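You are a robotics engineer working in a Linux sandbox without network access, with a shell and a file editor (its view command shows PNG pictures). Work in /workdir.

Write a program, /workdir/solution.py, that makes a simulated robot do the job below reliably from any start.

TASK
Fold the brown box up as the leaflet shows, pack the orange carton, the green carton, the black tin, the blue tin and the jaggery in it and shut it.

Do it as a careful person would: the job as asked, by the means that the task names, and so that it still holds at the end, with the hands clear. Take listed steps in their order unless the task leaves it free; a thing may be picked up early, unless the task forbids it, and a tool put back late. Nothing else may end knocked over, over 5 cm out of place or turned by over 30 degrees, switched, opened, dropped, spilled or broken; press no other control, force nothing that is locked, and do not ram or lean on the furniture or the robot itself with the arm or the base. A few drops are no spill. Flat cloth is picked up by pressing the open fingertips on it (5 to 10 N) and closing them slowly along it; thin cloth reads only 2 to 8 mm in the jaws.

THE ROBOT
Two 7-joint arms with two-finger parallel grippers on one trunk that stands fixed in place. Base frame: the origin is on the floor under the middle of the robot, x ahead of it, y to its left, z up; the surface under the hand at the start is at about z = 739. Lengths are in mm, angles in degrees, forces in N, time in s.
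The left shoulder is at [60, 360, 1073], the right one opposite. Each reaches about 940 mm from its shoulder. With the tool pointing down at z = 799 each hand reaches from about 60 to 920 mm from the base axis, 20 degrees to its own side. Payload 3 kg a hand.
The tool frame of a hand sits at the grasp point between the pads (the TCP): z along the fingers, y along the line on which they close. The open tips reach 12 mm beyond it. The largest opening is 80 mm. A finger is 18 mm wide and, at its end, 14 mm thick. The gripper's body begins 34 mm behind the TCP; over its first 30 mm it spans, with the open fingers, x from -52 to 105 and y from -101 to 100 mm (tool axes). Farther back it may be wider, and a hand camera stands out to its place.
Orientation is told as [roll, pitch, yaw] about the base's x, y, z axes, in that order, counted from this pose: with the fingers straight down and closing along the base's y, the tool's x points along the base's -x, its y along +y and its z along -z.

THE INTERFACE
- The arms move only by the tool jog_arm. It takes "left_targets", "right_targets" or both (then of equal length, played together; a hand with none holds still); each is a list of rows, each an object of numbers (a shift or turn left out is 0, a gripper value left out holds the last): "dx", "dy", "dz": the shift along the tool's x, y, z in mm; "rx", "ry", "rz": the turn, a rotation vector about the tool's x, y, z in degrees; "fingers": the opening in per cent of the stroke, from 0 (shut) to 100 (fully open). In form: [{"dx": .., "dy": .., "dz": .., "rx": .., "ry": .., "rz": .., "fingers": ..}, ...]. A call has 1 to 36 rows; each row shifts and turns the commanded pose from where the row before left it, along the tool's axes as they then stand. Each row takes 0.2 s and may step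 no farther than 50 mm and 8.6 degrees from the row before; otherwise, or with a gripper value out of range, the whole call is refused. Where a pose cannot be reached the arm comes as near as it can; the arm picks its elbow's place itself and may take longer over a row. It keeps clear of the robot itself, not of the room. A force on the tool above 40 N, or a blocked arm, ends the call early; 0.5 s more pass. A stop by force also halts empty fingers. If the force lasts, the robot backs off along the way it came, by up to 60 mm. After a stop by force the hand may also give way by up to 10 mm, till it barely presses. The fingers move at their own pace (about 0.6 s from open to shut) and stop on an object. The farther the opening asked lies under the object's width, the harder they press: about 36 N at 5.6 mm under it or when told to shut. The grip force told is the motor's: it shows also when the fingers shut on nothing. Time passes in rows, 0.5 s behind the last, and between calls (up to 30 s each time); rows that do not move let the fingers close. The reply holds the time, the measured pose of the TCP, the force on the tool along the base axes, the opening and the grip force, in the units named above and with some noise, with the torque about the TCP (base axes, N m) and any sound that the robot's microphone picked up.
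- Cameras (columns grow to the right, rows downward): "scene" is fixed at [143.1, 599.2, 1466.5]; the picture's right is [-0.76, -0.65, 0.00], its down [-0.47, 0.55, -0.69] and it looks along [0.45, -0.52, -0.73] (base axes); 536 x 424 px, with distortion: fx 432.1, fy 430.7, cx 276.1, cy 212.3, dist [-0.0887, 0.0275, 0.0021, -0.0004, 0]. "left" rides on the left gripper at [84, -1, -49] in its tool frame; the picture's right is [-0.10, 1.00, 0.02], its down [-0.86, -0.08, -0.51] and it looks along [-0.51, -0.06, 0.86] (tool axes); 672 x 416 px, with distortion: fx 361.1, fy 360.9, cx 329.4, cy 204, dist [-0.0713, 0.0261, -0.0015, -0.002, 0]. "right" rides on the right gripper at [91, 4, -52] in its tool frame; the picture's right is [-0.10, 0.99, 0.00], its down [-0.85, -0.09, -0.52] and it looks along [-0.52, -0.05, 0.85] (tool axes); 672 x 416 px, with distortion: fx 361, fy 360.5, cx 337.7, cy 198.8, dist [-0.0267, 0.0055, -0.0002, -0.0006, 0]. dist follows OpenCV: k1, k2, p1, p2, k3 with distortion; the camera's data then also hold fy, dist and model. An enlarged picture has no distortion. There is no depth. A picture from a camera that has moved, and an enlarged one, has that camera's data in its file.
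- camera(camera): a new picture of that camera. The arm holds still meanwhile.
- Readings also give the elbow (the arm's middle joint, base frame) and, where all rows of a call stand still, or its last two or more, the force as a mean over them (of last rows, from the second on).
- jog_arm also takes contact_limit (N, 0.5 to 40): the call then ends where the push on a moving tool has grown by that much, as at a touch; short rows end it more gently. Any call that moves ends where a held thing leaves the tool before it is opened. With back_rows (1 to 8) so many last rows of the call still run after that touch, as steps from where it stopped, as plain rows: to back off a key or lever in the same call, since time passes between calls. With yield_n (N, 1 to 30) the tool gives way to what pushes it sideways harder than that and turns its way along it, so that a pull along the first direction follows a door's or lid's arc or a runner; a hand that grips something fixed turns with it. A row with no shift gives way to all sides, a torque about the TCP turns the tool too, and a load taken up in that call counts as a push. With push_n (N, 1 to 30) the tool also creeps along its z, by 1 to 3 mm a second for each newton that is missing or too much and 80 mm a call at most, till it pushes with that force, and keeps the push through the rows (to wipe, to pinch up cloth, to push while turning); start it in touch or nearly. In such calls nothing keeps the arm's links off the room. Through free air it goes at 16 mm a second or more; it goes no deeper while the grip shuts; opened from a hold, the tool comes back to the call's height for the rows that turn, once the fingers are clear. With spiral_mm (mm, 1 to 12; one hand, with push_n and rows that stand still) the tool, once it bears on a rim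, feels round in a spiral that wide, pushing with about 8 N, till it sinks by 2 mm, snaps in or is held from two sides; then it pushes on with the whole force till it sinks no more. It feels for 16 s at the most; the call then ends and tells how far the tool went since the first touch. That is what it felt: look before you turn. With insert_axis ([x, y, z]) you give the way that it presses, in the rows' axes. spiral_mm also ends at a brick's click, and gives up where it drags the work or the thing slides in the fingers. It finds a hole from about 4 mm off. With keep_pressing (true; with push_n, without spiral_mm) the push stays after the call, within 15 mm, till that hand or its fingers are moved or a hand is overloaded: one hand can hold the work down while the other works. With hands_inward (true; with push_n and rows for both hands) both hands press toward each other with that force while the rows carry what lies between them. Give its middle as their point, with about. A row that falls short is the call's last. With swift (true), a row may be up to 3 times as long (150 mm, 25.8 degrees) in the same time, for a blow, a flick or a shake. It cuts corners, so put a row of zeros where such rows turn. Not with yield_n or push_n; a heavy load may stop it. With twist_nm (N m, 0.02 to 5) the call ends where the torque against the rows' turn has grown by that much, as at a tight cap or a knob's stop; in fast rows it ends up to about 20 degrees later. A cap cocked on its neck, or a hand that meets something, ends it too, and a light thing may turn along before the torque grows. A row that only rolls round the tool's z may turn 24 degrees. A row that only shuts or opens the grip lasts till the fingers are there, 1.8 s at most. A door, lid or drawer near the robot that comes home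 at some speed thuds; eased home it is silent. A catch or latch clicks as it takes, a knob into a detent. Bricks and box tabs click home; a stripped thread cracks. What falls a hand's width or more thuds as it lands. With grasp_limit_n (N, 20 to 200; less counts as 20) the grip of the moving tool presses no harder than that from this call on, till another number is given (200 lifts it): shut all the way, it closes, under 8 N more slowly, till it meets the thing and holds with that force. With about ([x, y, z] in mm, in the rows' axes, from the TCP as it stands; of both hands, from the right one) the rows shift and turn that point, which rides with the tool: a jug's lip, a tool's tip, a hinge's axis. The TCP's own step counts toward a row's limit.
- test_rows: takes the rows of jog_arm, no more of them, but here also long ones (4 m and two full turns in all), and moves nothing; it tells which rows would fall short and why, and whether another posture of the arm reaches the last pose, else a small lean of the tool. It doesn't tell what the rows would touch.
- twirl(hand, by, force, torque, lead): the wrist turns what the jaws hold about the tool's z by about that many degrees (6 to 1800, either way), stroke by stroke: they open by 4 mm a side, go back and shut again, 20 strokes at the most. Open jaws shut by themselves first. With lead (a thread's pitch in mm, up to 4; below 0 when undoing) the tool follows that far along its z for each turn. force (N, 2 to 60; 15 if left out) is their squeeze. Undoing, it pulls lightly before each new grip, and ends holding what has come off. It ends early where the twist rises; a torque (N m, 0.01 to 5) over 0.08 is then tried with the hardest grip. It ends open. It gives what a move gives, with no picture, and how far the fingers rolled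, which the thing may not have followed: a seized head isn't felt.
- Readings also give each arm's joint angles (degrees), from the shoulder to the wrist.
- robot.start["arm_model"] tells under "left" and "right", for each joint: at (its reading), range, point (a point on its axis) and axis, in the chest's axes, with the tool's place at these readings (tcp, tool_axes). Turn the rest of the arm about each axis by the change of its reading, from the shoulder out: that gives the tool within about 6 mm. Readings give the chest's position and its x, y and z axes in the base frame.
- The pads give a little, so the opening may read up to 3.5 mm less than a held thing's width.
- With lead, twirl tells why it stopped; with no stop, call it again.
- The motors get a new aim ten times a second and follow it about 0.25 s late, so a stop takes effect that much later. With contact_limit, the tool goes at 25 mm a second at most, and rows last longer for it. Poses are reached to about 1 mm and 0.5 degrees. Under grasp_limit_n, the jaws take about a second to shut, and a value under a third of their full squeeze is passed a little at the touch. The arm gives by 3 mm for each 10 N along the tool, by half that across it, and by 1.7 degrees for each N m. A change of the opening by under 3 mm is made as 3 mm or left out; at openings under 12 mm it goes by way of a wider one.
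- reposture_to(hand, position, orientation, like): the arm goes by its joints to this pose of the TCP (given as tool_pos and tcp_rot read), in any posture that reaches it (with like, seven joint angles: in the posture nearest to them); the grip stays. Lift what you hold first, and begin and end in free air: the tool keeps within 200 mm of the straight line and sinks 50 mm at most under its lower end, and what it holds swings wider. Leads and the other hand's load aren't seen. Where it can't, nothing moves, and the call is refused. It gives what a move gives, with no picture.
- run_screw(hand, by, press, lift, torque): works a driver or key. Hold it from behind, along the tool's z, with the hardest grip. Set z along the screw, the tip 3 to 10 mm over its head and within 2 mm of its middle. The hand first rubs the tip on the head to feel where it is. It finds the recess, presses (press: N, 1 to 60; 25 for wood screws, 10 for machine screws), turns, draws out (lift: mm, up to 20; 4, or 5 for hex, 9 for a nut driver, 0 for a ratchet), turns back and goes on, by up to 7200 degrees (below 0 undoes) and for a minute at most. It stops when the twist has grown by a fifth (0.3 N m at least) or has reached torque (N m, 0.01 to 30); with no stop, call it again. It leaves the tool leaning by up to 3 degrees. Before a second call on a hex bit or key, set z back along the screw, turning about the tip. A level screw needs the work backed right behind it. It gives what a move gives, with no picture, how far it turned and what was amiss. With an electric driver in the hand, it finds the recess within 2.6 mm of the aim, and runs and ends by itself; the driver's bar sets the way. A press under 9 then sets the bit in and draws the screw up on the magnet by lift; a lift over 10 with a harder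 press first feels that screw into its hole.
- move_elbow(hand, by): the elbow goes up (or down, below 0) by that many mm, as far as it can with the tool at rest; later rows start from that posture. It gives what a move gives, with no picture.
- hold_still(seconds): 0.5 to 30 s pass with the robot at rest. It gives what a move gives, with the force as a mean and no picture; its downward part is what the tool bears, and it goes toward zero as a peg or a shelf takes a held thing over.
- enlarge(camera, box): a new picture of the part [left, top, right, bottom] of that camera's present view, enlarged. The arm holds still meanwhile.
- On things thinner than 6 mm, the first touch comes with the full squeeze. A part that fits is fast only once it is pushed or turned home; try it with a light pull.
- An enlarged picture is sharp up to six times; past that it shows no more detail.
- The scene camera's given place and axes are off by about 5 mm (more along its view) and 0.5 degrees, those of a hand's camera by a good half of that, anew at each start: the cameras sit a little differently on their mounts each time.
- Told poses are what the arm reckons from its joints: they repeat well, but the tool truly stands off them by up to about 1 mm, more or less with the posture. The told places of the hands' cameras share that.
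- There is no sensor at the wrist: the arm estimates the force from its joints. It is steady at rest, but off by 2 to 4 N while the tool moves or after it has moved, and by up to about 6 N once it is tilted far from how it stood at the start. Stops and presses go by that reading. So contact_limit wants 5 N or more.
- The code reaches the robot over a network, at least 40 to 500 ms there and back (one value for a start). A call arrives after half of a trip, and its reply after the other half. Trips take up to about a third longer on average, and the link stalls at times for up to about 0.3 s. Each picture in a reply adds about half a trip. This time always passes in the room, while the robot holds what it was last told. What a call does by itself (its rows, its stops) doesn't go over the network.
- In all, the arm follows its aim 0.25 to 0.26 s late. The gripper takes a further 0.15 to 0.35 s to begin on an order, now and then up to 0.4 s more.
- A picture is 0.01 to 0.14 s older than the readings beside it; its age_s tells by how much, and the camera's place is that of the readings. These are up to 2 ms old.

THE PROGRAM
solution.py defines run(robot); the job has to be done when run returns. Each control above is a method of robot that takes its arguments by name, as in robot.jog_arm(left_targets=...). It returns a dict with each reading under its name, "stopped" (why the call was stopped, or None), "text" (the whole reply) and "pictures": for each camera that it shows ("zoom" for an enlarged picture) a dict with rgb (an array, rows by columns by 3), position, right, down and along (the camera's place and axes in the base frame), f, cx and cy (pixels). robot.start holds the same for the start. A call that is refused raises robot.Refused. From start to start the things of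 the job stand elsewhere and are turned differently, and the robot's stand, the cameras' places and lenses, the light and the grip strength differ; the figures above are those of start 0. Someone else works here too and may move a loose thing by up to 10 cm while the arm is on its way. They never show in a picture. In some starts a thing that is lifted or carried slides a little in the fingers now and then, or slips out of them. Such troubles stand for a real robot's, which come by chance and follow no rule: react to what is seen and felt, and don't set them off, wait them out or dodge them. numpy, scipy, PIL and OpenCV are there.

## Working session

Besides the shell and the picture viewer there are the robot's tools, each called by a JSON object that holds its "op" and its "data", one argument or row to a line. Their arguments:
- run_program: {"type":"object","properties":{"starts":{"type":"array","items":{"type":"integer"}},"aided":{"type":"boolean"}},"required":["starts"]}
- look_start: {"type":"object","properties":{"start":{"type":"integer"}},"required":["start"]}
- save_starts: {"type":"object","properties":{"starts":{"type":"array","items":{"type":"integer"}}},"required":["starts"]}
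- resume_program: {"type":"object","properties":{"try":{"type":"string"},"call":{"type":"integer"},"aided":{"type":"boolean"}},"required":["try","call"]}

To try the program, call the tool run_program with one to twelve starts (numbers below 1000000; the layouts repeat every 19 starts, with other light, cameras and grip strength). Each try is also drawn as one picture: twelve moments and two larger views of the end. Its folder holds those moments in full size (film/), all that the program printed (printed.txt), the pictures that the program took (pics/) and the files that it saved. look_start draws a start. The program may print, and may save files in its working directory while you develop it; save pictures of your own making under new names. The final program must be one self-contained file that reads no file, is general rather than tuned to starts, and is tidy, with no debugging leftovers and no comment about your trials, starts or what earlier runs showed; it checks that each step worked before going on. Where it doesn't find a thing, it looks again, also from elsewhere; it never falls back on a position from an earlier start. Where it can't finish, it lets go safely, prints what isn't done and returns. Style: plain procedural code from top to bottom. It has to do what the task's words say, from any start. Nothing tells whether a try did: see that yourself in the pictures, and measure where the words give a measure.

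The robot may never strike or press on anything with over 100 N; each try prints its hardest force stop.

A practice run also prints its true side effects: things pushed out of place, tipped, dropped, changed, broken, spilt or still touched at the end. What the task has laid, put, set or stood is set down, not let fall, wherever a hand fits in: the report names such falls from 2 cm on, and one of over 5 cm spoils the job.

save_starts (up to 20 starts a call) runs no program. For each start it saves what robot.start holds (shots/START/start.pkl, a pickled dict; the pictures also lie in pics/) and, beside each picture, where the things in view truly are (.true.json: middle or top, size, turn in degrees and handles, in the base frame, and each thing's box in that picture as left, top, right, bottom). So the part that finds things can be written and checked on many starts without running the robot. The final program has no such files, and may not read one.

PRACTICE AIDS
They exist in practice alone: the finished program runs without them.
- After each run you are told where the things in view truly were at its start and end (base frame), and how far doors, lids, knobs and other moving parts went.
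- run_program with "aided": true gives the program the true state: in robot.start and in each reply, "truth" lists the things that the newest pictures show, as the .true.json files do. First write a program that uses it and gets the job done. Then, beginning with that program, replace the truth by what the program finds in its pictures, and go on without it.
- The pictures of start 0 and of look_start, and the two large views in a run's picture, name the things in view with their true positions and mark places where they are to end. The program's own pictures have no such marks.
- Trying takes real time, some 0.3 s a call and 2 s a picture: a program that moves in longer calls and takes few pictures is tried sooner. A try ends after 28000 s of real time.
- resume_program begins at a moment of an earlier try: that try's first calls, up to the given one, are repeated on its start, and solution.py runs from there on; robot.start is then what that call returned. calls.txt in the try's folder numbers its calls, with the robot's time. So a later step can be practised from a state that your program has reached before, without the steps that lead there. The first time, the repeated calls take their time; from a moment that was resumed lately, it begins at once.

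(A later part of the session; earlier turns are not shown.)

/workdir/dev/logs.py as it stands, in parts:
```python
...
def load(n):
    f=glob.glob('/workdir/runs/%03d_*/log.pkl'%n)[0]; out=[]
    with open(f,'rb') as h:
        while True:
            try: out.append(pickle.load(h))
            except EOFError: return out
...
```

```bash
cd /workdir; cat dev/lib1.py; echo ------; cat dev/kin.py; echo ------; cat dev/f1.py; echo ------; cat dev/r.py
```

```text
import numpy as np, cv2, pickle
from scipy.spatial.transform import Rotation as Rot
np.set_printoptions(precision=1, suppress=True, linewidth=200)
DOWN = np.diag([-1.0, 1.0, -1.0])
HANDS = ('left', 'right')
SGN = {'left': -1, 'right': 1}
S = {}
def rot(axis, deg):
    a = np.array(axis, float)
    return Rot.from_rotvec(a/np.linalg.norm(a)*np.radians(deg)).as_matrix()
def rz(d): return rot([0,0,1], d)
def ry(d): return rot([0,1,0], d)
def rx(d): return rot([1,0,0], d)
def sind(a): return np.sin(np.radians(a))
def cosd(a): return np.cos(np.radians(a))
def V(*a): return np.array(a, float)
def begin(robot):
    S['robot'] = robot; S['last'] = robot.start; S['T'] = {}
    note(robot.start)
    for h in HANDS: S[h] = pose(h)
def note(r):
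    if 'left_tool_pos' in r: S['last'] = r
    with open('log.pkl', 'ab') as f: pickle.dump({k: v for k, v in r.items() if k != 'pictures'}, f)
    S['n'] = S.get('n', -1)+1
    for l in r['text'].split('\n'):
        if 'out of reach' in l: print('   !!', l[:22], '..', l[l.rfind('row '):][:150])
    for t in (r.get('truth') or []): S['T'][t['name']] = t
    return r
def pose(h):
    r = S['last']
    return np.array(r[h+'_tool_pos'], float), Rot.from_euler('xyz', r[h+'_tcp_rot'], degrees=True).as_matrix() @ DOWN
def force(h): return np.array(S['last'][h+'_ft_force'])
def local(h):
    p, R = pose(h); return (p-S['c'])@S['B'], S['B'].T@R
def laim(h):
    p, R = S[h]; return (p-S['c'])@S['B'], S['B'].T@R
def make_rows(ways, step, turn):
    rows = {h: [] for h in ways}; now = {h: S[h] for h in ways}
    for k in range(max(map(len, ways.values()))):
        legs = {}
        for h in ways:
            w = ways[h][min(k, len(ways[h])-1)]
            q, Q = S['c']+S['B']@w[0], S['B']@w[1]
            legs[h] = (q-now[h][0], Rot.from_matrix(now[h][1].T@Q).as_rotvec(), w[2] if len(w) > 2 else None, now[h][1])
            now[h] = (q, Q)
        n = max(max(1, int(np.ceil(np.linalg.norm(d)/step)), int(np.ceil(np.degrees(np.linalg.norm(v))/turn))) for d, v, g, R in legs.values())
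        for h, (d, v, g, R) in legs.items():
            for i in range(n):
                row = dict(zip(('dx','dy','dz','rx','ry','rz'), map(float, np.r_[R.T@d/n, np.degrees(v)/n])))
                if g is not None: row['fingers'] = float(min(100, g/0.8))
                rows[h].append(row)
                R = R@Rot.from_rotvec(v/n).as_matrix()
    return rows, now
def move(left=None, right=None, step=45, turn=8, **kw):
    """ways in the work frame S['c'], S['B']"""
    ways = {h: (w if isinstance(w, list) else [w]) for h, w in (('left', left), ('right', right)) if w is not None}
    rows, end = make_rows(ways, step, turn)
    S.update(end)
    for i in range(0, len(next(iter(rows.values()))), 36):
        r = note(S['robot'].jog_arm(**{h+'_targets': rows[h][i:i+36] for h in rows}, **kw))
        if r['stopped']:
            for h in ways: S[h] = pose(h)
            if 'passed its limit' in r['stopped']: print('   FORCE', r['stopped'][:90])
            break
    return r
def one(h, way, **kw): return move(**{h: way}, **kw)
def both(f, **kw): return move(left=f(-1), right=f(1), **kw)
def wait(s=0.5): return note(S['robot'].hold_still(seconds=s))
def boxframe(keepz=False):
    b = S['T']['brown box']; c = np.array(b['centre'])-[0, 0, 1.5]
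    if keepz: c[2] = S['c'][2]
    S['c'], S['B'] = c, rz(b['yaw'])
SHORT = {'right side':'RS','left side':'LS','front wall':'FW','back wall':'BW','wall top':'WT','inner wall':'IW','lid':'LID','lid flap':'FL','right front ear':'RFE','left front ear':'LFE','right back ear':'RBE','left back ear':'LBE','right lid wing':'RW','left lid wing':'LW'}
LONG = {v: 'brown box '+k for k, v in SHORT.items()}
def ang(n): return S['T'][LONG[n]]['now']
def fmt(v, d=1): return ','.join('%.*f' % (d, x) for x in v)
def state(tag, *hands):
    r = S['last']; s = '%d %s:' % (S['n'], tag)
    for k in hands:
        s += ' %s(%s)F(%s)g%.1f' % (k[0], fmt(local(k)[0]), fmt(force(k)@S['B'], 0), r[k+'_opening'])
    old = S.setdefault('shown', {})
    for n, t in S['T'].items():
        if n == 'brown box': v = ' box(%s)y%.0ft%.0f' % (fmt((t['centre']-S['c'])@S['B'], 0), t['yaw'], t['tilt'])
        elif 'now' in t: v = ' %s=%d' % (SHORT.get(n[10:], n[10:]), round(t['now']))
        else: continue
        if old.get(n, v if v.endswith('=0') else None) != v: s += v
        old[n] = v
    if r['stopped']: s += ' STOP'
    print(s)
def project(pic, P):
    d = np.asarray(P, float) - pic['position']
    z = d @ np.array(pic['along']); x = d @ np.array(pic['right'])/z; y = d @ np.array(pic['down'])/z
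    k1,k2,p1,p2,k3 = pic.get('dist', [0]*5)
    r2 = x*x+y*y; k = 1+k1*r2+k2*r2*r2+k3*r2**3
    u = x*k+2*p1*x*y+p2*(r2+2*x*x); v = y*k+p1*(r2+2*y*y)+2*p2*x*y
    return np.stack([pic['f']*u+pic['cx'], pic.get('fy', pic['f'])*v+pic['cy']], -1)
def zoom(P, half=50):
    if 'scene' not in S: S['scene'] = S['robot'].start['pictures'].get('scene') or note(S['robot'].camera(camera='scene'))['pictures']['scene']
    u, v = project(S['scene'], S['c']+S['B']@P)
    return note(S['robot'].enlarge(camera='scene', box=[int(max(0,u-half*1.26)), int(max(0,v-half)), int(min(535,u+half*1.26)), int(min(423,v+half))]))
def look(cam): return note(S['robot'].camera(camera=cam))
def at(P, R, point=(0, 0, 0), g=None):
    """pose that puts the tool's point at P"""
    return (V(*P)-R@V(*point), R, g)
def OUT(s, lean=0):
    """closing along Y, camera outward, leaning outward"""
    return ry(s*lean)@rz(90+90*s)@DOWN
------
import numpy as np
from scipy.spatial.transform import Rotation as Rot
A=[0,0,0,82.5,-82.5,0,88]; D=[0,0,316,0,384,0,0]; AL=np.radians([0,-90,90,90,-90,90,90])
LO=np.radians([-164,-99,-164,-174,-164,1,-164]); HI=np.radians([164,99,164,-6,164,213,164])
M={'left':np.diag([1,-1,1.]),'right':np.eye(3)}
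HOME=np.radians([0,0,0,-130,0,130,45])
def to_q(j): return np.radians([j[0],j[1],j[2],-j[3],j[4],180-j[5],j[6]+45])
def to_j(q):
    q=np.degrees(q); return np.array([q[0],q[1],q[2],-q[3],q[4],180-q[5],q[6]-45])
def frames(q):
    T=np.eye(4); T[:3,3]=[60,-360,1073.]; out=[]
    for i in range(7):
        ca,sa,c,s=np.cos(AL[i]),np.sin(AL[i]),np.cos(q[i]),np.sin(q[i])
        T=T@np.array([[c,-s,0,A[i]],[s*ca,c*ca,-sa,-sa*D[i]],[s*sa,c*sa,ca,ca*D[i]],[0,0,0,1]]); out.append(T)
    c=np.sqrt(.5)
    out.append(T@np.array([[-c,-c,0,0],[c,-c,0,0],[0,0,1,207],[0,0,0,1]]))
    return out
def ik(h,q,p,R,it=40):
    p=M[h]@p; R=M[h]@R@M[h]; q=q.copy()
    for k in range(it):
        F=frames(q); E=F[7]
        e=np.r_[(p-E[:3,3])/300,Rot.from_matrix(R@E[:3,:3].T).as_rotvec()]
        if np.abs(e).max()<2e-4: break
        J=np.array([np.r_[np.cross(T[:3,2],E[:3,3]-T[:3,3])/300,T[:3,2]] for T in F[:7]]).T
        dq=J.T@np.linalg.solve(J@J.T+1e-3*np.eye(6),e)
        dq*=min(1,0.2/np.abs(dq).max())
        q=np.clip(q+dq,LO,HI)
    return q,np.linalg.norm(e[:3])*300+np.degrees(np.linalg.norm(e[3:]))
SPH=[(0,[0,-60,0],62),(0,[0,0,-130],58),(1,[0,0,60],62),(1,[0,-130,0],58),(2,[0,0,-70],56),(2,[82,55,0],58),(3,[0,0,55],58),(3,[-82,70,0],58),
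(4,[0,0,-230],57),(4,[0,40,-180],48),(4,[0,75,-130],36),(4,[0,88,-80],36),(4,[0,92,-40],38),(4,[0,80,0],52),(4,[0,40,0],52),
(5,[0,0,5],50),(5,[44,0,10],48),(5,[88,50,0],46),(5,[88,15,0],45),(5,[88,-20,0],45),(5,[88,-45,0],45),
(6,[0,0,68],45),(6,[0,0,90],45),(6,[40,40,80],30),(6,[52,52,84],24)]
HAND=[([0,y,z],r) for y in (-80,-55,-28,0,28,55,80) for z,r in ((-54,22),(-80,25))]+[([-41,y,z],17) for y in (-12,12) for z in (-48,-64)]+[([90,0,-57],24),([50,0,-72],10),([0,0,0],16),([0,0,-20],18)]
def spheres(h,q):
    F=frames(q); L=SPH+[(7,c,r) for c,r in HAND]
    return np.array([F[i][:3,:3]@c+F[i][:3,3] for i,c,r in L])@M[h],np.array([r for i,c,r in L]),[l[0] for l in L]
def gap(ql,qr):
    a,ra,la=spheres('left',ql); b,rb,lb=spheres('right',qr)
    d=np.linalg.norm(a[:,None]-b,axis=2)-ra[:,None]-rb
    i,j=np.unravel_index(d.argmin(),d.shape)
    return round(d.min()),la[i]+1,lb[j]+1
def solve(h,p,R):
    q=HOME
    DOWN=np.diag([-1.,1,-1])
    q,e=ik(h,q,p,DOWN)
    v=Rot.from_matrix(R@DOWN.T).as_rotvec()
    for t in np.linspace(0.1,1,10): q,e=ik(h,q,p,Rot.from_rotvec(v*t).as_matrix()@DOWN)
    return q,e
def near(h,p,R,like):
    """posture nearest to like (joint readings)"""
    q,e=solve(h,p,R); l=to_q(like)
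    for k in range(25):
        F=frames(q); E=F[7]
        J=np.array([np.r_[np.cross(T[:3,2],E[:3,3]-T[:3,3])/300,T[:3,2]] for T in F[:7]]).T
        n=np.linalg.svd(J)[2][-1]; s=np.clip(0.7*n@(l-q),-.2,.2)
        if abs(s)<3e-3: break
        q,e=ik(h,q+s*n,p,R)
    return q,e
------
HAND = {-1: 'left', 1: 'right'}
def locate(): zoom(V(0, 0, 20), 70); boxframe('c' in S)
def heel(s, x, y, z, lean, g=60): return at((s*x, y, z), OUT(s, lean), (9, 0, 12.2), g)
def toe(s, x, y, z, lean, d=0, g=60): return at((s*x, y, z), OUT(s, lean), (-9, 0, 12.2-d), g)
def goto(s, target, top=110):
    p, R = laim(HAND[s]); q, Q, g = target
    one(HAND[s], [(V(p[0], p[1], max(p[2], top)), R), (V(q[0], q[1], max(q[2], top)), Q, g), target])
def press(s, x, y, lean):
    goto(s, heel(s, x, y, 12, lean, 75))
    one(HAND[s], heel(s, x, y, -3, lean, 75), step=3)
def clear(s, top=110):
    h = HAND[s]
    p, R = laim(h)
    one(h, [(p+[0, 0, 10], R), (p+[0, 0, 25], R), (V(p[0], p[1], max(p[2]+25, top)), R), (V(s*230, 0, top+30), OUT(s))])
    P, R = S[h]
    try: note(S['robot'].reposture_to(hand=h, position=P.tolist(), orientation=Rot.from_matrix(R@DOWN).as_euler('xyz', degrees=True).tolist(), like=[-30, 30, 55, 135, -30, 30, -55]))
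    except S['robot'].Refused as e: print('refused', e)
def gp():
    r = S['last']; print('    gap', gap(to_q(r['left_joint angles']), to_q(r['right_joint angles'])), fmt(r['left_joint angles'], 0), '|', fmt(r['right_joint angles'], 0))
def crease_sides():
    press(1, 118, 15, 15)
    R = ry(-2.5)@rz(90)@DOWN
    A = lambda a, r, z=0: at((91.5-r*cosd(a), 15, z+r*sind(a)), R, (0, 35, 12.2), 70)
    goto(-1, A(0, 240, 15))
    move([A(0, 240, 5), A(0, 238), A(0, 234), A(0, 227.2)])
    move([A(a, 227.2) for a in range(1, 37)]); wait(5); state('T', 'left')
    move([A(a, 227.2) for a in range(35, 9, -2)]+[A(10, 245)]); state('low')
    clear(1); clear(-1); locate(); state('free')
    press(-1, 118, 15, 15)
    F = lambda a: toe(1, 228*cosd(a)-91.5, 15, 228*sind(a), min(3+3*a, 34-0.4*a), min(5+a, 12))
    goto(1, heel(1, 175, 15, 1.5, 12))
    move(None, [F(a) for a in (3, 4, 6, 8, *range(10, 51, 4))], step=12); wait(5); state('T2', *HANDS)
    move(None, [F(a) for a in range(50, 9, -4)]+[heel(1, 190, 15, 30, 20)]); state('low')
    clear(-1); clear(1); locate(); state('free')
def raise_side(s):
    def Q(a):
        lean, d = min(25, a-3), min(13, 6.5+a/10)
        r = 50.2 if a <= 65 else 50.2-d
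        return toe(s, 91.5+r*cosd(a)+1.5*sind(a)-(2 if a < 65 else 0), 0, 1.5+r*sind(a)-1.5*cosd(a), lean, d if a <= 65 else 0)
    goto(s, heel(s, 175, 0, 1.5, 12))
    one(HAND[s], [Q(a) for a in range(15, 141, 5)], step=8); wait(8); state('side', *HANDS)
    one(HAND[s], [Q(a) for a in range(140, 69, -10)]+[heel(s, 150, 0, 40, 20)]); state('off')
def finger(k, g): return np.array([(x, k*(g/2+y), z) for x in (-9, 9) for y, z in ((0, 12.2), (14, 12.2), (0, -10), (19, -10))])
def against(o, D, N, R, r, k, g):
    """finger k touches the face through o with direction D and normal N at radius r"""
    pts = finger(k, g)@R.T; tip = R@V(0, k*(g/2+7), 12.2); A = np.cross(D, N)
    return (o+(r-tip@D)*D+(1.5-(pts@N).min())*N-(tip@A)*A, R, g)
def fold_ear(w, s, e, x, top=155):
    R = ry(5*s)@rx(-20*e)@rz(-90*e)@DOWN
    E = lambda b, dz=0: against(V(s*x, e*75.8, np.interp(b, (0, 20, 60), (11, 13, 24))+dz), V(-s*sind(b), e*cosd(b), 0), V(s*cosd(b), e*sind(b), 0), R, np.interp(b, (20, 90), (52, 42)), s*e, 40)
    goto(w, E(-17))
    for b0, b1 in ((-15, 30), (30, 90), (90, 120), (120, top)):
        one(HAND[w], [E(b) for b in np.linspace(b0, b1, 7)]); state('ear%d' % b1, HAND[w])
    wait(8); gp()
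    one(HAND[w], [E(b) for b in np.linspace(top, 70, 8)]+[E(70, 50)]); state('off')
------
def run(robot):
    begin(robot); boxframe(); locate()
    clear(-1); clear(1); gp(); locate()
    press(-1, 40, 80, 15)
    zoom(V(-90, -90, 20), 50); fold_ear(1, -1, -1, 94, 160)
    zoom(V(90, -90, 20), 50); fold_ear(1, 1, -1, 94, 175); clear(1); clear(-1); locate(); state('end')
```

View /workdir/start0/pics/000_scene.png

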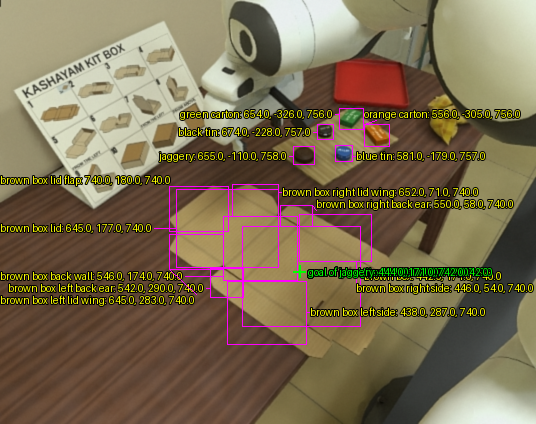

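```bash
cd /workdir; sed -i 's/\bHAND\b/HSPH/g; s/\bA\[i\]/DHA[i]/g; s/\bD\[i\]/DHD[i]/g; s/^A=\[/DHA=[/; s/; D=\[/; DHD=[/; s/\bM\[h\]/MIR[h]/g; s/^M={/MIR={/' dev/kin.py; head -5 dev/kin.py; cat dev/lib1.py dev/kin.py dev/f1.py dev/r.py > solution.py; python -c "import solution"; ls; ls pics runs; ls dev
```

```text
import numpy as np
from scipy.spatial.transform import Rotation as Rot
DHA=[0,0,0,82.5,-82.5,0,88]; DHD=[0,0,316,0,384,0,0]; AL=np.radians([0,-90,90,90,-90,90,90])
LO=np.radians([-164,-99,-164,-174,-164,1,-164]); HI=np.radians([164,99,164,-6,164,213,164])
MIR={'left':np.diag([1,-1,1.]),'right':np.eye(3)}
dev
mont.py
pics
runs
shots
solution.py
start0
pics:
top16.png
tops.png

runs:
002_start0
003_start16
004_start16
005_start16
006_start16
007_start16
008_start16
009_start16
010_start16
011_start16
012_start16
013_start16
015_start16
016_start16
017_start2
018_start16
019_start16
020_start16
021_start16
022_start16
023_start16
024_start16
025_start16
026_start16
027_start16
028_start16
029_start16
030_start16
031_start16
032_start16
033_start16
034_start16
035_start16
036_start16
037_start16
038_start16
039_start16
040_start16
e1.py
e10.py
e11.py
e12.py
e13.py
e14.py
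e15.py
e16.py
e2.py
e3.py
e4.py
e5.py
e6.py
e7.py
e8.py
e9.py
f1.py
kin.py
lib0.py
lib1.py
logs.py
r.py
top.py
vis0.py
```

{"op": "resume_program", "data": {
  "try": "036_start16",
  "call": 44,
  "aided": true
}}

```text
start 16: the program ran to its end; ended at 179 s after 30 calls; force stops 0; side effects: none; picture: runs/041_start16/film.png
truly, at the start (base frame, mm): brown box middle [518.0, 111.0, 740.0], turned -86.0 degrees; orange carton middle [744.0, -231.0, 756.0], turned 180.0 degrees; brown box inside top [520.0, 111.0, 742.0], turned -86.0 degrees; green carton middle [721.0, -153.0, 756.0], turned 133.0 degrees; black tin middle [598.0, -153.0, 756.0], turned 74.0 degrees; blue tin middle [646.0, -273.0, 756.0], turned 70.0 degrees; jaggery middle [525.0, -240.0, 757.0], turned -138.0 degrees; yellow towel middle [407.0, -579.0, 759.0], its own corners [[430.0, -688.0, 739.0], [479.0, -633.0, 753.0], [352.0, -453.0, 739.0], [437.0, -653.0, 782.0]], 18% lying open; remedy board middle [633.0, -220.0, 742.0], turned -79.0 degrees; brown box front wall middle [414.0, 103.0, 740.0], turned to -0.0 degrees (shut 90.0, open 0.0); brown box back wall middle [622.0, 118.0, 740.0], turned to -0.0 degrees (shut 90.0, open 0.0); brown box right side middle [527.0, -5.0, 740.0], turned to 0.0 degrees (shut 90.0, open 0.0); brown box left side middle [510.0, 227.0, 740.0], turned to 0.0 degrees (shut 90.0, open 0.0); brown box wall top middle [386.0, 101.0, 740.0], turned to -0.0 degrees (shut 90.0, open 0.0); brown box right front ear middle [422.0, -13.0, 740.0], turned to -0.0 degrees (shut 90.0, open 0.0); brown box left front ear middle [405.0, 220.0, 740.0], turned to -0.0 degrees (shut 90.0, open 0.0)
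truly, at the end (base frame, mm): brown box middle [521.0, 113.0, 740.0], turned -86.0 degrees; brown box inside top [522.0, 113.0, 742.0], turned -86.0 degrees; green carton middle [721.0, -153.0, 756.0], turned 133.0 degrees; black tin middle [598.0, -153.0, 756.0], turned 74.0 degrees; jaggery middle [525.0, -240.0, 757.0], turned -138.0 degrees; brown box right side middle [527.0, 17.0, 765.0], turned to 80.0 degrees (shut 90.0, open 0.0); brown box left side middle [514.0, 208.0, 765.0], turned to 80.0 degrees (shut 90.0, open 0.0); remedy board middle [633.0, -220.0, 742.0], turned -79.0 degrees; brown box left back ear middle [617.0, 216.0, 765.0], turned to -1.2 degrees (shut 90.0, open 0.0); brown box right back ear middle [631.0, 24.0, 765.0], turned to -1.2 degrees (shut 90.0, open 0.0); brown box right front ear middle [423.0, 9.0, 765.0], turned to -1.2 degrees (shut 90.0, open 0.0); brown box left front ear middle [409.0, 202.0, 765.0], turned to -1.2 degrees (shut 90.0, open 0.0); brown box left lid wing middle [719.0, 233.0, 741.0], turned to 1.4 degrees (shut 90.0, open 0.0); brown box right lid wing middle [734.0, 22.0, 741.0], turned to 1.3 degrees (shut 90.0, open 0.0); brown box front wall middle [417.0, 105.0, 740.0], turned to 0.1 degrees (shut 90.0, open 0.0); brown box back wall middle [625.0, 120.0, 740.0], turned to -0.0 degrees (shut 90.0, open 0.0)
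truly, parts that move: brown box front wall turns from 90 (shut) to 0 (open) degrees: -0 at the start, -0 to 0.1 on the way, 0.1 at the end; brown box back wall turns from 90 (shut) to 0 (open) degrees: -0 at the start, -0 to -0 on the way, -0 at the end; brown box right side turns from 90 (shut) to 0 (open) degrees: 0 at the start, 0 to 80 on the way, 80 at the end; brown box left side turns from 90 (shut) to 0 (open) degrees: 0 at the start, 0 to 80 on the way, 80 at the end; brown box wall top turns from 90 (shut) to 0 (open) degrees: -0 at the start, -0 to -0 on the way, -0 at the end; brown box right front ear turns from 90 (shut) to 0 (open) degrees: -0 at the start, -1.2 to -0 on the way, -1.2 at the end; brown box left front ear turns from 90 (shut) to 0 (open) degrees: -0 at the start, -1.2 to -0 on the way, -1.2 at the end; brown box right back ear turns from 90 (shut) to 0 (open) degrees: -1.2 at the start, -1.2 to -1.2 on the way, -1.2 at the end
    gap (294, 5, 5) -40,4,42,148,-6,28,-79 | -21,23,47,129,-28,38,-48
   !! right hand out of reac .. row 9: the arm would meet the other arm; short by 15.0 mm and 4.0 degrees)
12 ear30: r(63.5,-58.5,127.9)F(1,1,1)g39.9 box(0,0,1)y-86t0 LS=80 RS=80 RBE=-1 LFE=-1 LBE=-1 RFE=-1 LW=1
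   !! right hand out of reac .. row 7: the arm would meet the other arm; short by 3.0 mm and 0.0 degrees)
13 ear90: r(64.9,-13.6,132.0)F(-1,0,0)g39.9 box(0,1,1)y-86t0
   !! right hand out of reac .. row 2: the arm would meet the other arm; short by 3.0 mm and 0.0 degrees)
14 ear120: r(65.1,-13.6,132.0)F(-0,0,0)g39.9
   !! right hand out of reac .. row 2: the arm would meet the other arm; short by 5.0 mm and 0.0 degrees)
15 ear160: r(65.1,-13.6,131.9)F(-0,0,0)g39.9
    gap (2, 5, 8) -14,42,30,122,-17,17,-61 | 17,26,25,121,-40,29,34
17 off:
20 ear30: r(188.7,-33.9,138.9)F(-0,-1,1)g39.9
21 ear90: r(144.3,-14.8,140.1)F(1,0,1)g39.9
22 ear120: r(132.3,1.7,137.0)F(-0,-0,1)g39.9
23 ear175: r(135.4,40.1,133.7)F(-0,1,0)g39.9
    gap (66, 5, 8) -14,42,30,122,-17,17,-61 | 9,26,23,122,-15,23,7
25 off:
30 end: box(0,0,1)y-86t0
```

View /workdir/pics/tops.png

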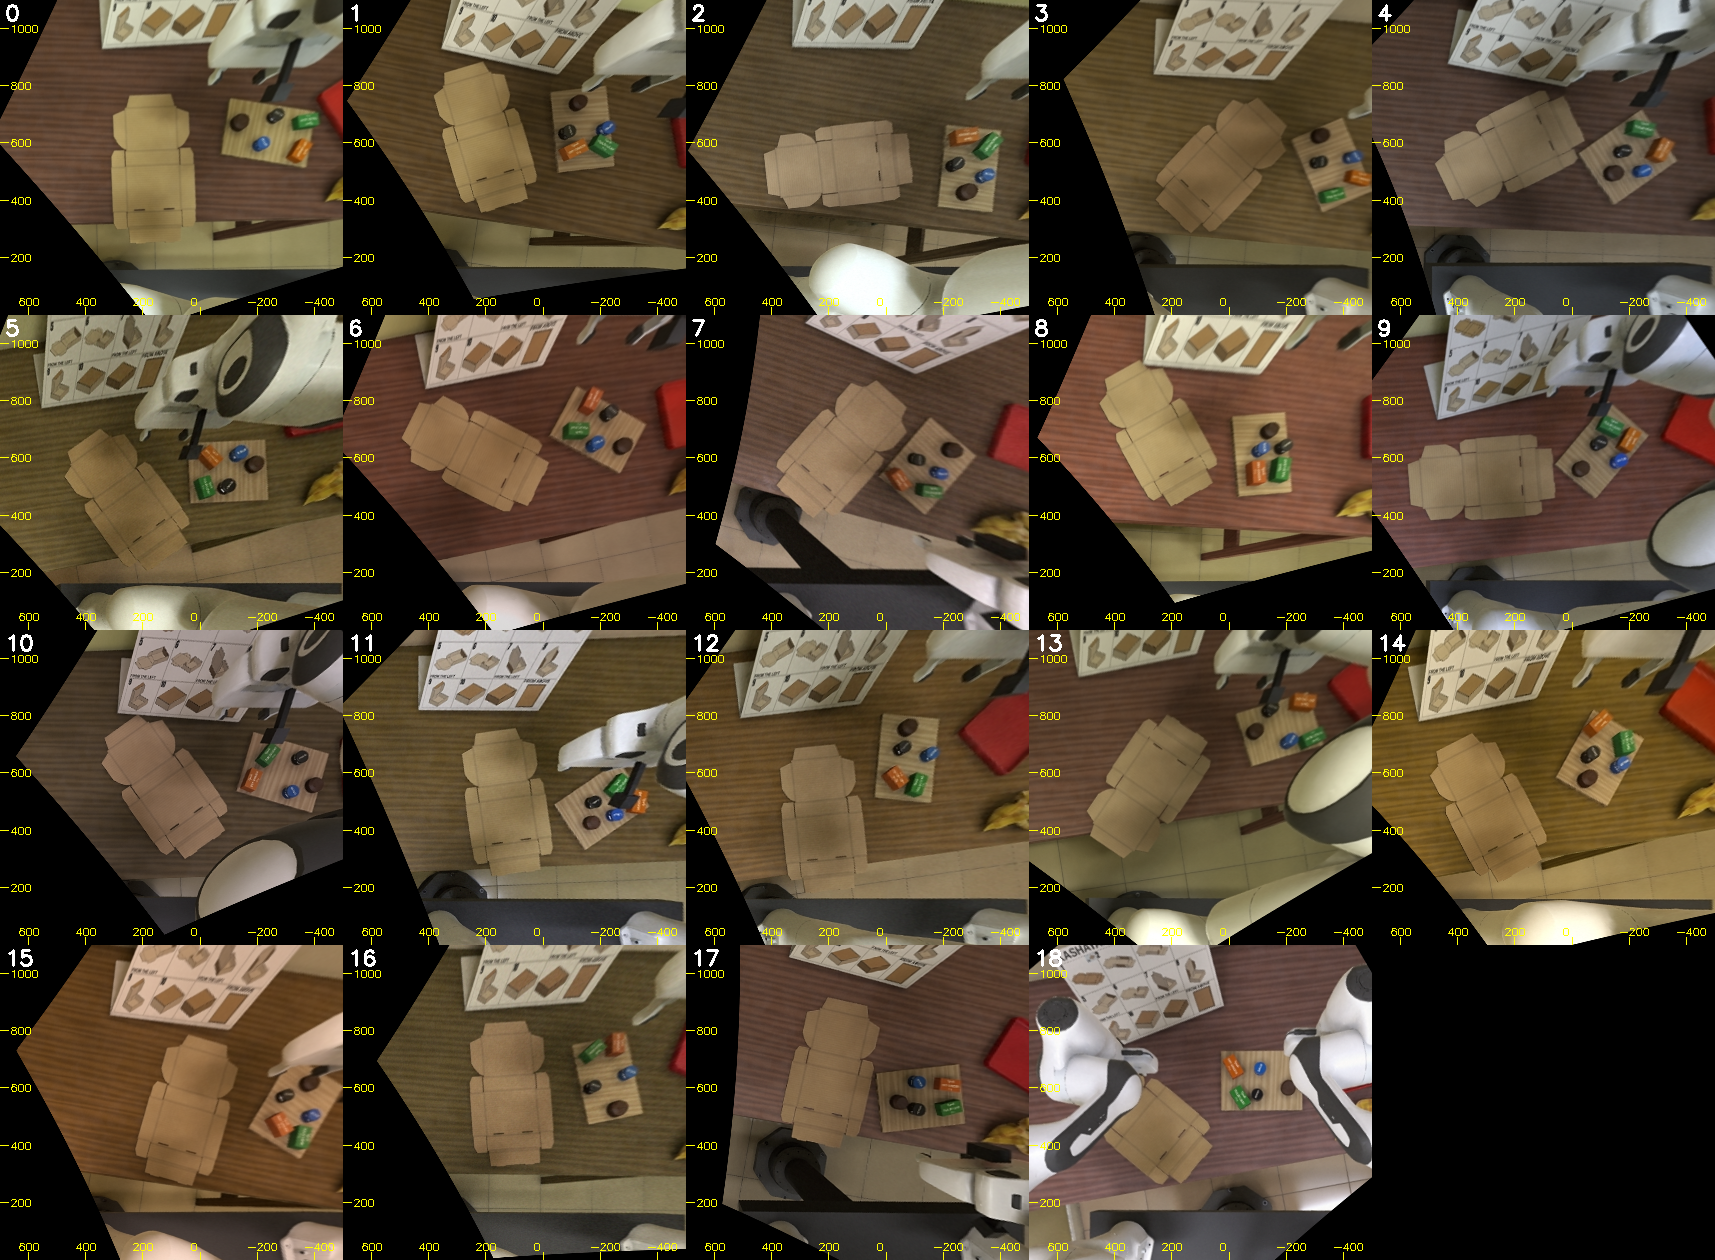

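```bash
cd /workdir; cat dev/top.py; cat dev/vis0.py; cat dev/logs.py; cat mont.py; ls shots/0 shots/0/pics; python - <<'E'
import json,glob
for s in range(0,38,1):
    T={}
    for f in glob.glob(f'shots/{s}/pics/*.true.json'):
        d=json.load(open(f))
        for t in (d if isinstance(d,list) else d.get('things',d)): T[t['name']]=t
    b=T.get('brown box')
    if s<19 or s in(19,20): print(s,[round(x) for x in b['centre']],round(b['yaw']),b.get('size'))
E
```

```text
import sys, json, numpy as np, cv2
sys.path.insert(0,'dev')
from vis0 import *
def top(s, res=2.5):
    pic = load('shots/%d/pics/000_scene.png'%s)
    T = json.load(open('shots/%d/pics/000_scene.true.json'%s))
    T = T if isinstance(T, list) else T.get('things', T)
    b = [t for t in T if t['name']=='brown box'][0]
    z = b['centre'][2]-1.5
    xs = np.arange(1100, 0, -res); ys = np.arange(700, -500, -res)
    P = np.stack(np.broadcast_arrays(xs[:,None], ys[None,:], z), -1)
    uv = project(pic, P).astype(np.float32)
    im = cv2.remap(pic['rgb'], uv[...,0], uv[...,1], cv2.INTER_LINEAR)
    im = np.ascontiguousarray(im[...,::-1])
    for x in range(200, 1100, 200): cv2.line(im, (0,int((1100-x)/res)), (8,int((1100-x)/res)), (0,255,255)); cv2.putText(im, str(x), (10,int((1100-x)/res)+4), 0, 0.35, (0,255,255))
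    for y in range(-400, 700, 200): cv2.line(im, (int((700-y)/res),im.shape[0]-8), (int((700-y)/res),im.shape[0]), (0,255,255)); cv2.putText(im, str(y), (int((700-y)/res)-10,im.shape[0]-10), 0, 0.35, (0,255,255))
    cv2.putText(im, str(s), (5,20), 0, 0.7, (255,255,255), 2)
    return im
if __name__ == '__main__':
    ims = [top(s, 3.5) for s in range(19)] ; ims.append(ims[0]*0)
    cv2.imwrite('pics/tops.png', np.vstack([np.hstack(ims[i:i+5]) for i in range(0,20,5)]))
    cv2.imwrite('pics/top16.png', top(16, 2))
import numpy as np, cv2, json
def load(f):
    d = json.load(open(f[:-4]+'.json')); d['rgb'] = cv2.imread(f)[:,:,::-1].copy(); return d
def project(pic, P):
    d = np.asarray(P, float) - pic['position']
    z = d @ np.array(pic['along']); x = d @ np.array(pic['right'])/z; y = d @ np.array(pic['down'])/z
    k1,k2,p1,p2,k3 = pic.get('dist', [0]*5)
    r2 = x*x+y*y; k = 1+k1*r2+k2*r2*r2+k3*r2**3
    u = x*k+2*p1*x*y+p2*(r2+2*x*x); v = y*k+p1*(r2+2*y*y)+2*p2*x*y
    return np.stack([pic['f']*u+pic['cx'], pic.get('fy', pic['f'])*v+pic['cy']], -1)
import pickle,glob,numpy as np,sys
sys.path.insert(0,'/workdir/dev')
from lib1 import *
def load(n):
    f=glob.glob('/workdir/runs/%03d_*/log.pkl'%n)[0]; out=[]
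    with open(f,'rb') as h:
        while True:
            try: out.append(pickle.load(h))
            except EOFError: return out
def feed(r):
    if 'left_tool_pos' in r: S['last']=r
    for t in (r.get('truth') or []): S.setdefault('T',{})[t['name']]=t
import sys
from PIL import Image, ImageDraw
# usage: mont.py out cols scale files...
out, cols, sc = sys.argv[1], int(sys.argv[2]), float(sys.argv[3])
fs = sys.argv[4:]
ims = [Image.open(f).convert('RGB') for f in fs]
ims = [i.resize((int(i.width*sc), int(i.height*sc)), Image.LANCZOS) for i in ims]
w = max(i.width for i in ims); h = max(i.height for i in ims)
rows = (len(ims)+cols-1)//cols
M = Image.new('RGB', (w*cols, h*rows))
d = ImageDraw.Draw(M)
for k,i in enumerate(ims):
    M.paste(i, ((k%cols)*w, (k//cols)*h))
    p = fs[k].split('/')
    d.text(((k%cols)*w+3, (k//cols)*h+3), (p[1]+' ' if len(p)>2 else '')+p[-1], fill=(255,255,0))
M.save(out)
shots/0:
pics
start.pkl

shots/0/pics:
000_left.json
000_left.png
000_left.true.json
000_right.json
000_right.png
000_right.true.json
000_scene.json
000_scene.png
000_scene.true.json
0 [442, 171, 740] -88 [183.0, 158.0, 3.0]
1 [561, 181, 751] -73 [183.0, 158.0, 3.0]
2 [522, 116, 735] 7 [183.0, 158.0, 3.0]
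3 [477, 68, 736] -133 [183.0, 158.0, 3.0]
4 [598, 171, 751] 26 [183.0, 158.0, 3.0]
5 [405, 227, 744] -55 [183.0, 158.0, 3.0]
6 [588, 180, 733] -26 [183.0, 158.0, 3.0]
7 [591, 204, 743] -131 [183.0, 158.0, 3.0]
8 [629, 204, 747] -61 [183.0, 158.0, 3.0]
9 [524, 251, 750] 5 [183.0, 158.0, 3.0]
10 [497, 96, 742] -54 [183.0, 158.0, 3.0]
11 [446, 121, 742] -82 [183.0, 158.0, 3.0]
12 [377, 214, 741] -84 [183.0, 158.0, 3.0]
13 [606, 252, 733] 56 [183.0, 158.0, 3.0]
14 [425, 259, 732] -63 [183.0, 158.0, 3.0]
15 [457, 62, 732] -106 [183.0, 158.0, 3.0]
16 [518, 111, 740] -86 [183.0, 158.0, 3.0]
17 [589, 204, 746] -102 [183.0, 158.0, 3.0]
18 [446, 258, 744] -40 [183.0, 158.0, 3.0]
19 [442, 171, 740] -88 [183.0, 158.0, 3.0]
20 [561, 181, 751] -73 [183.0, 158.0, 3.0]
```

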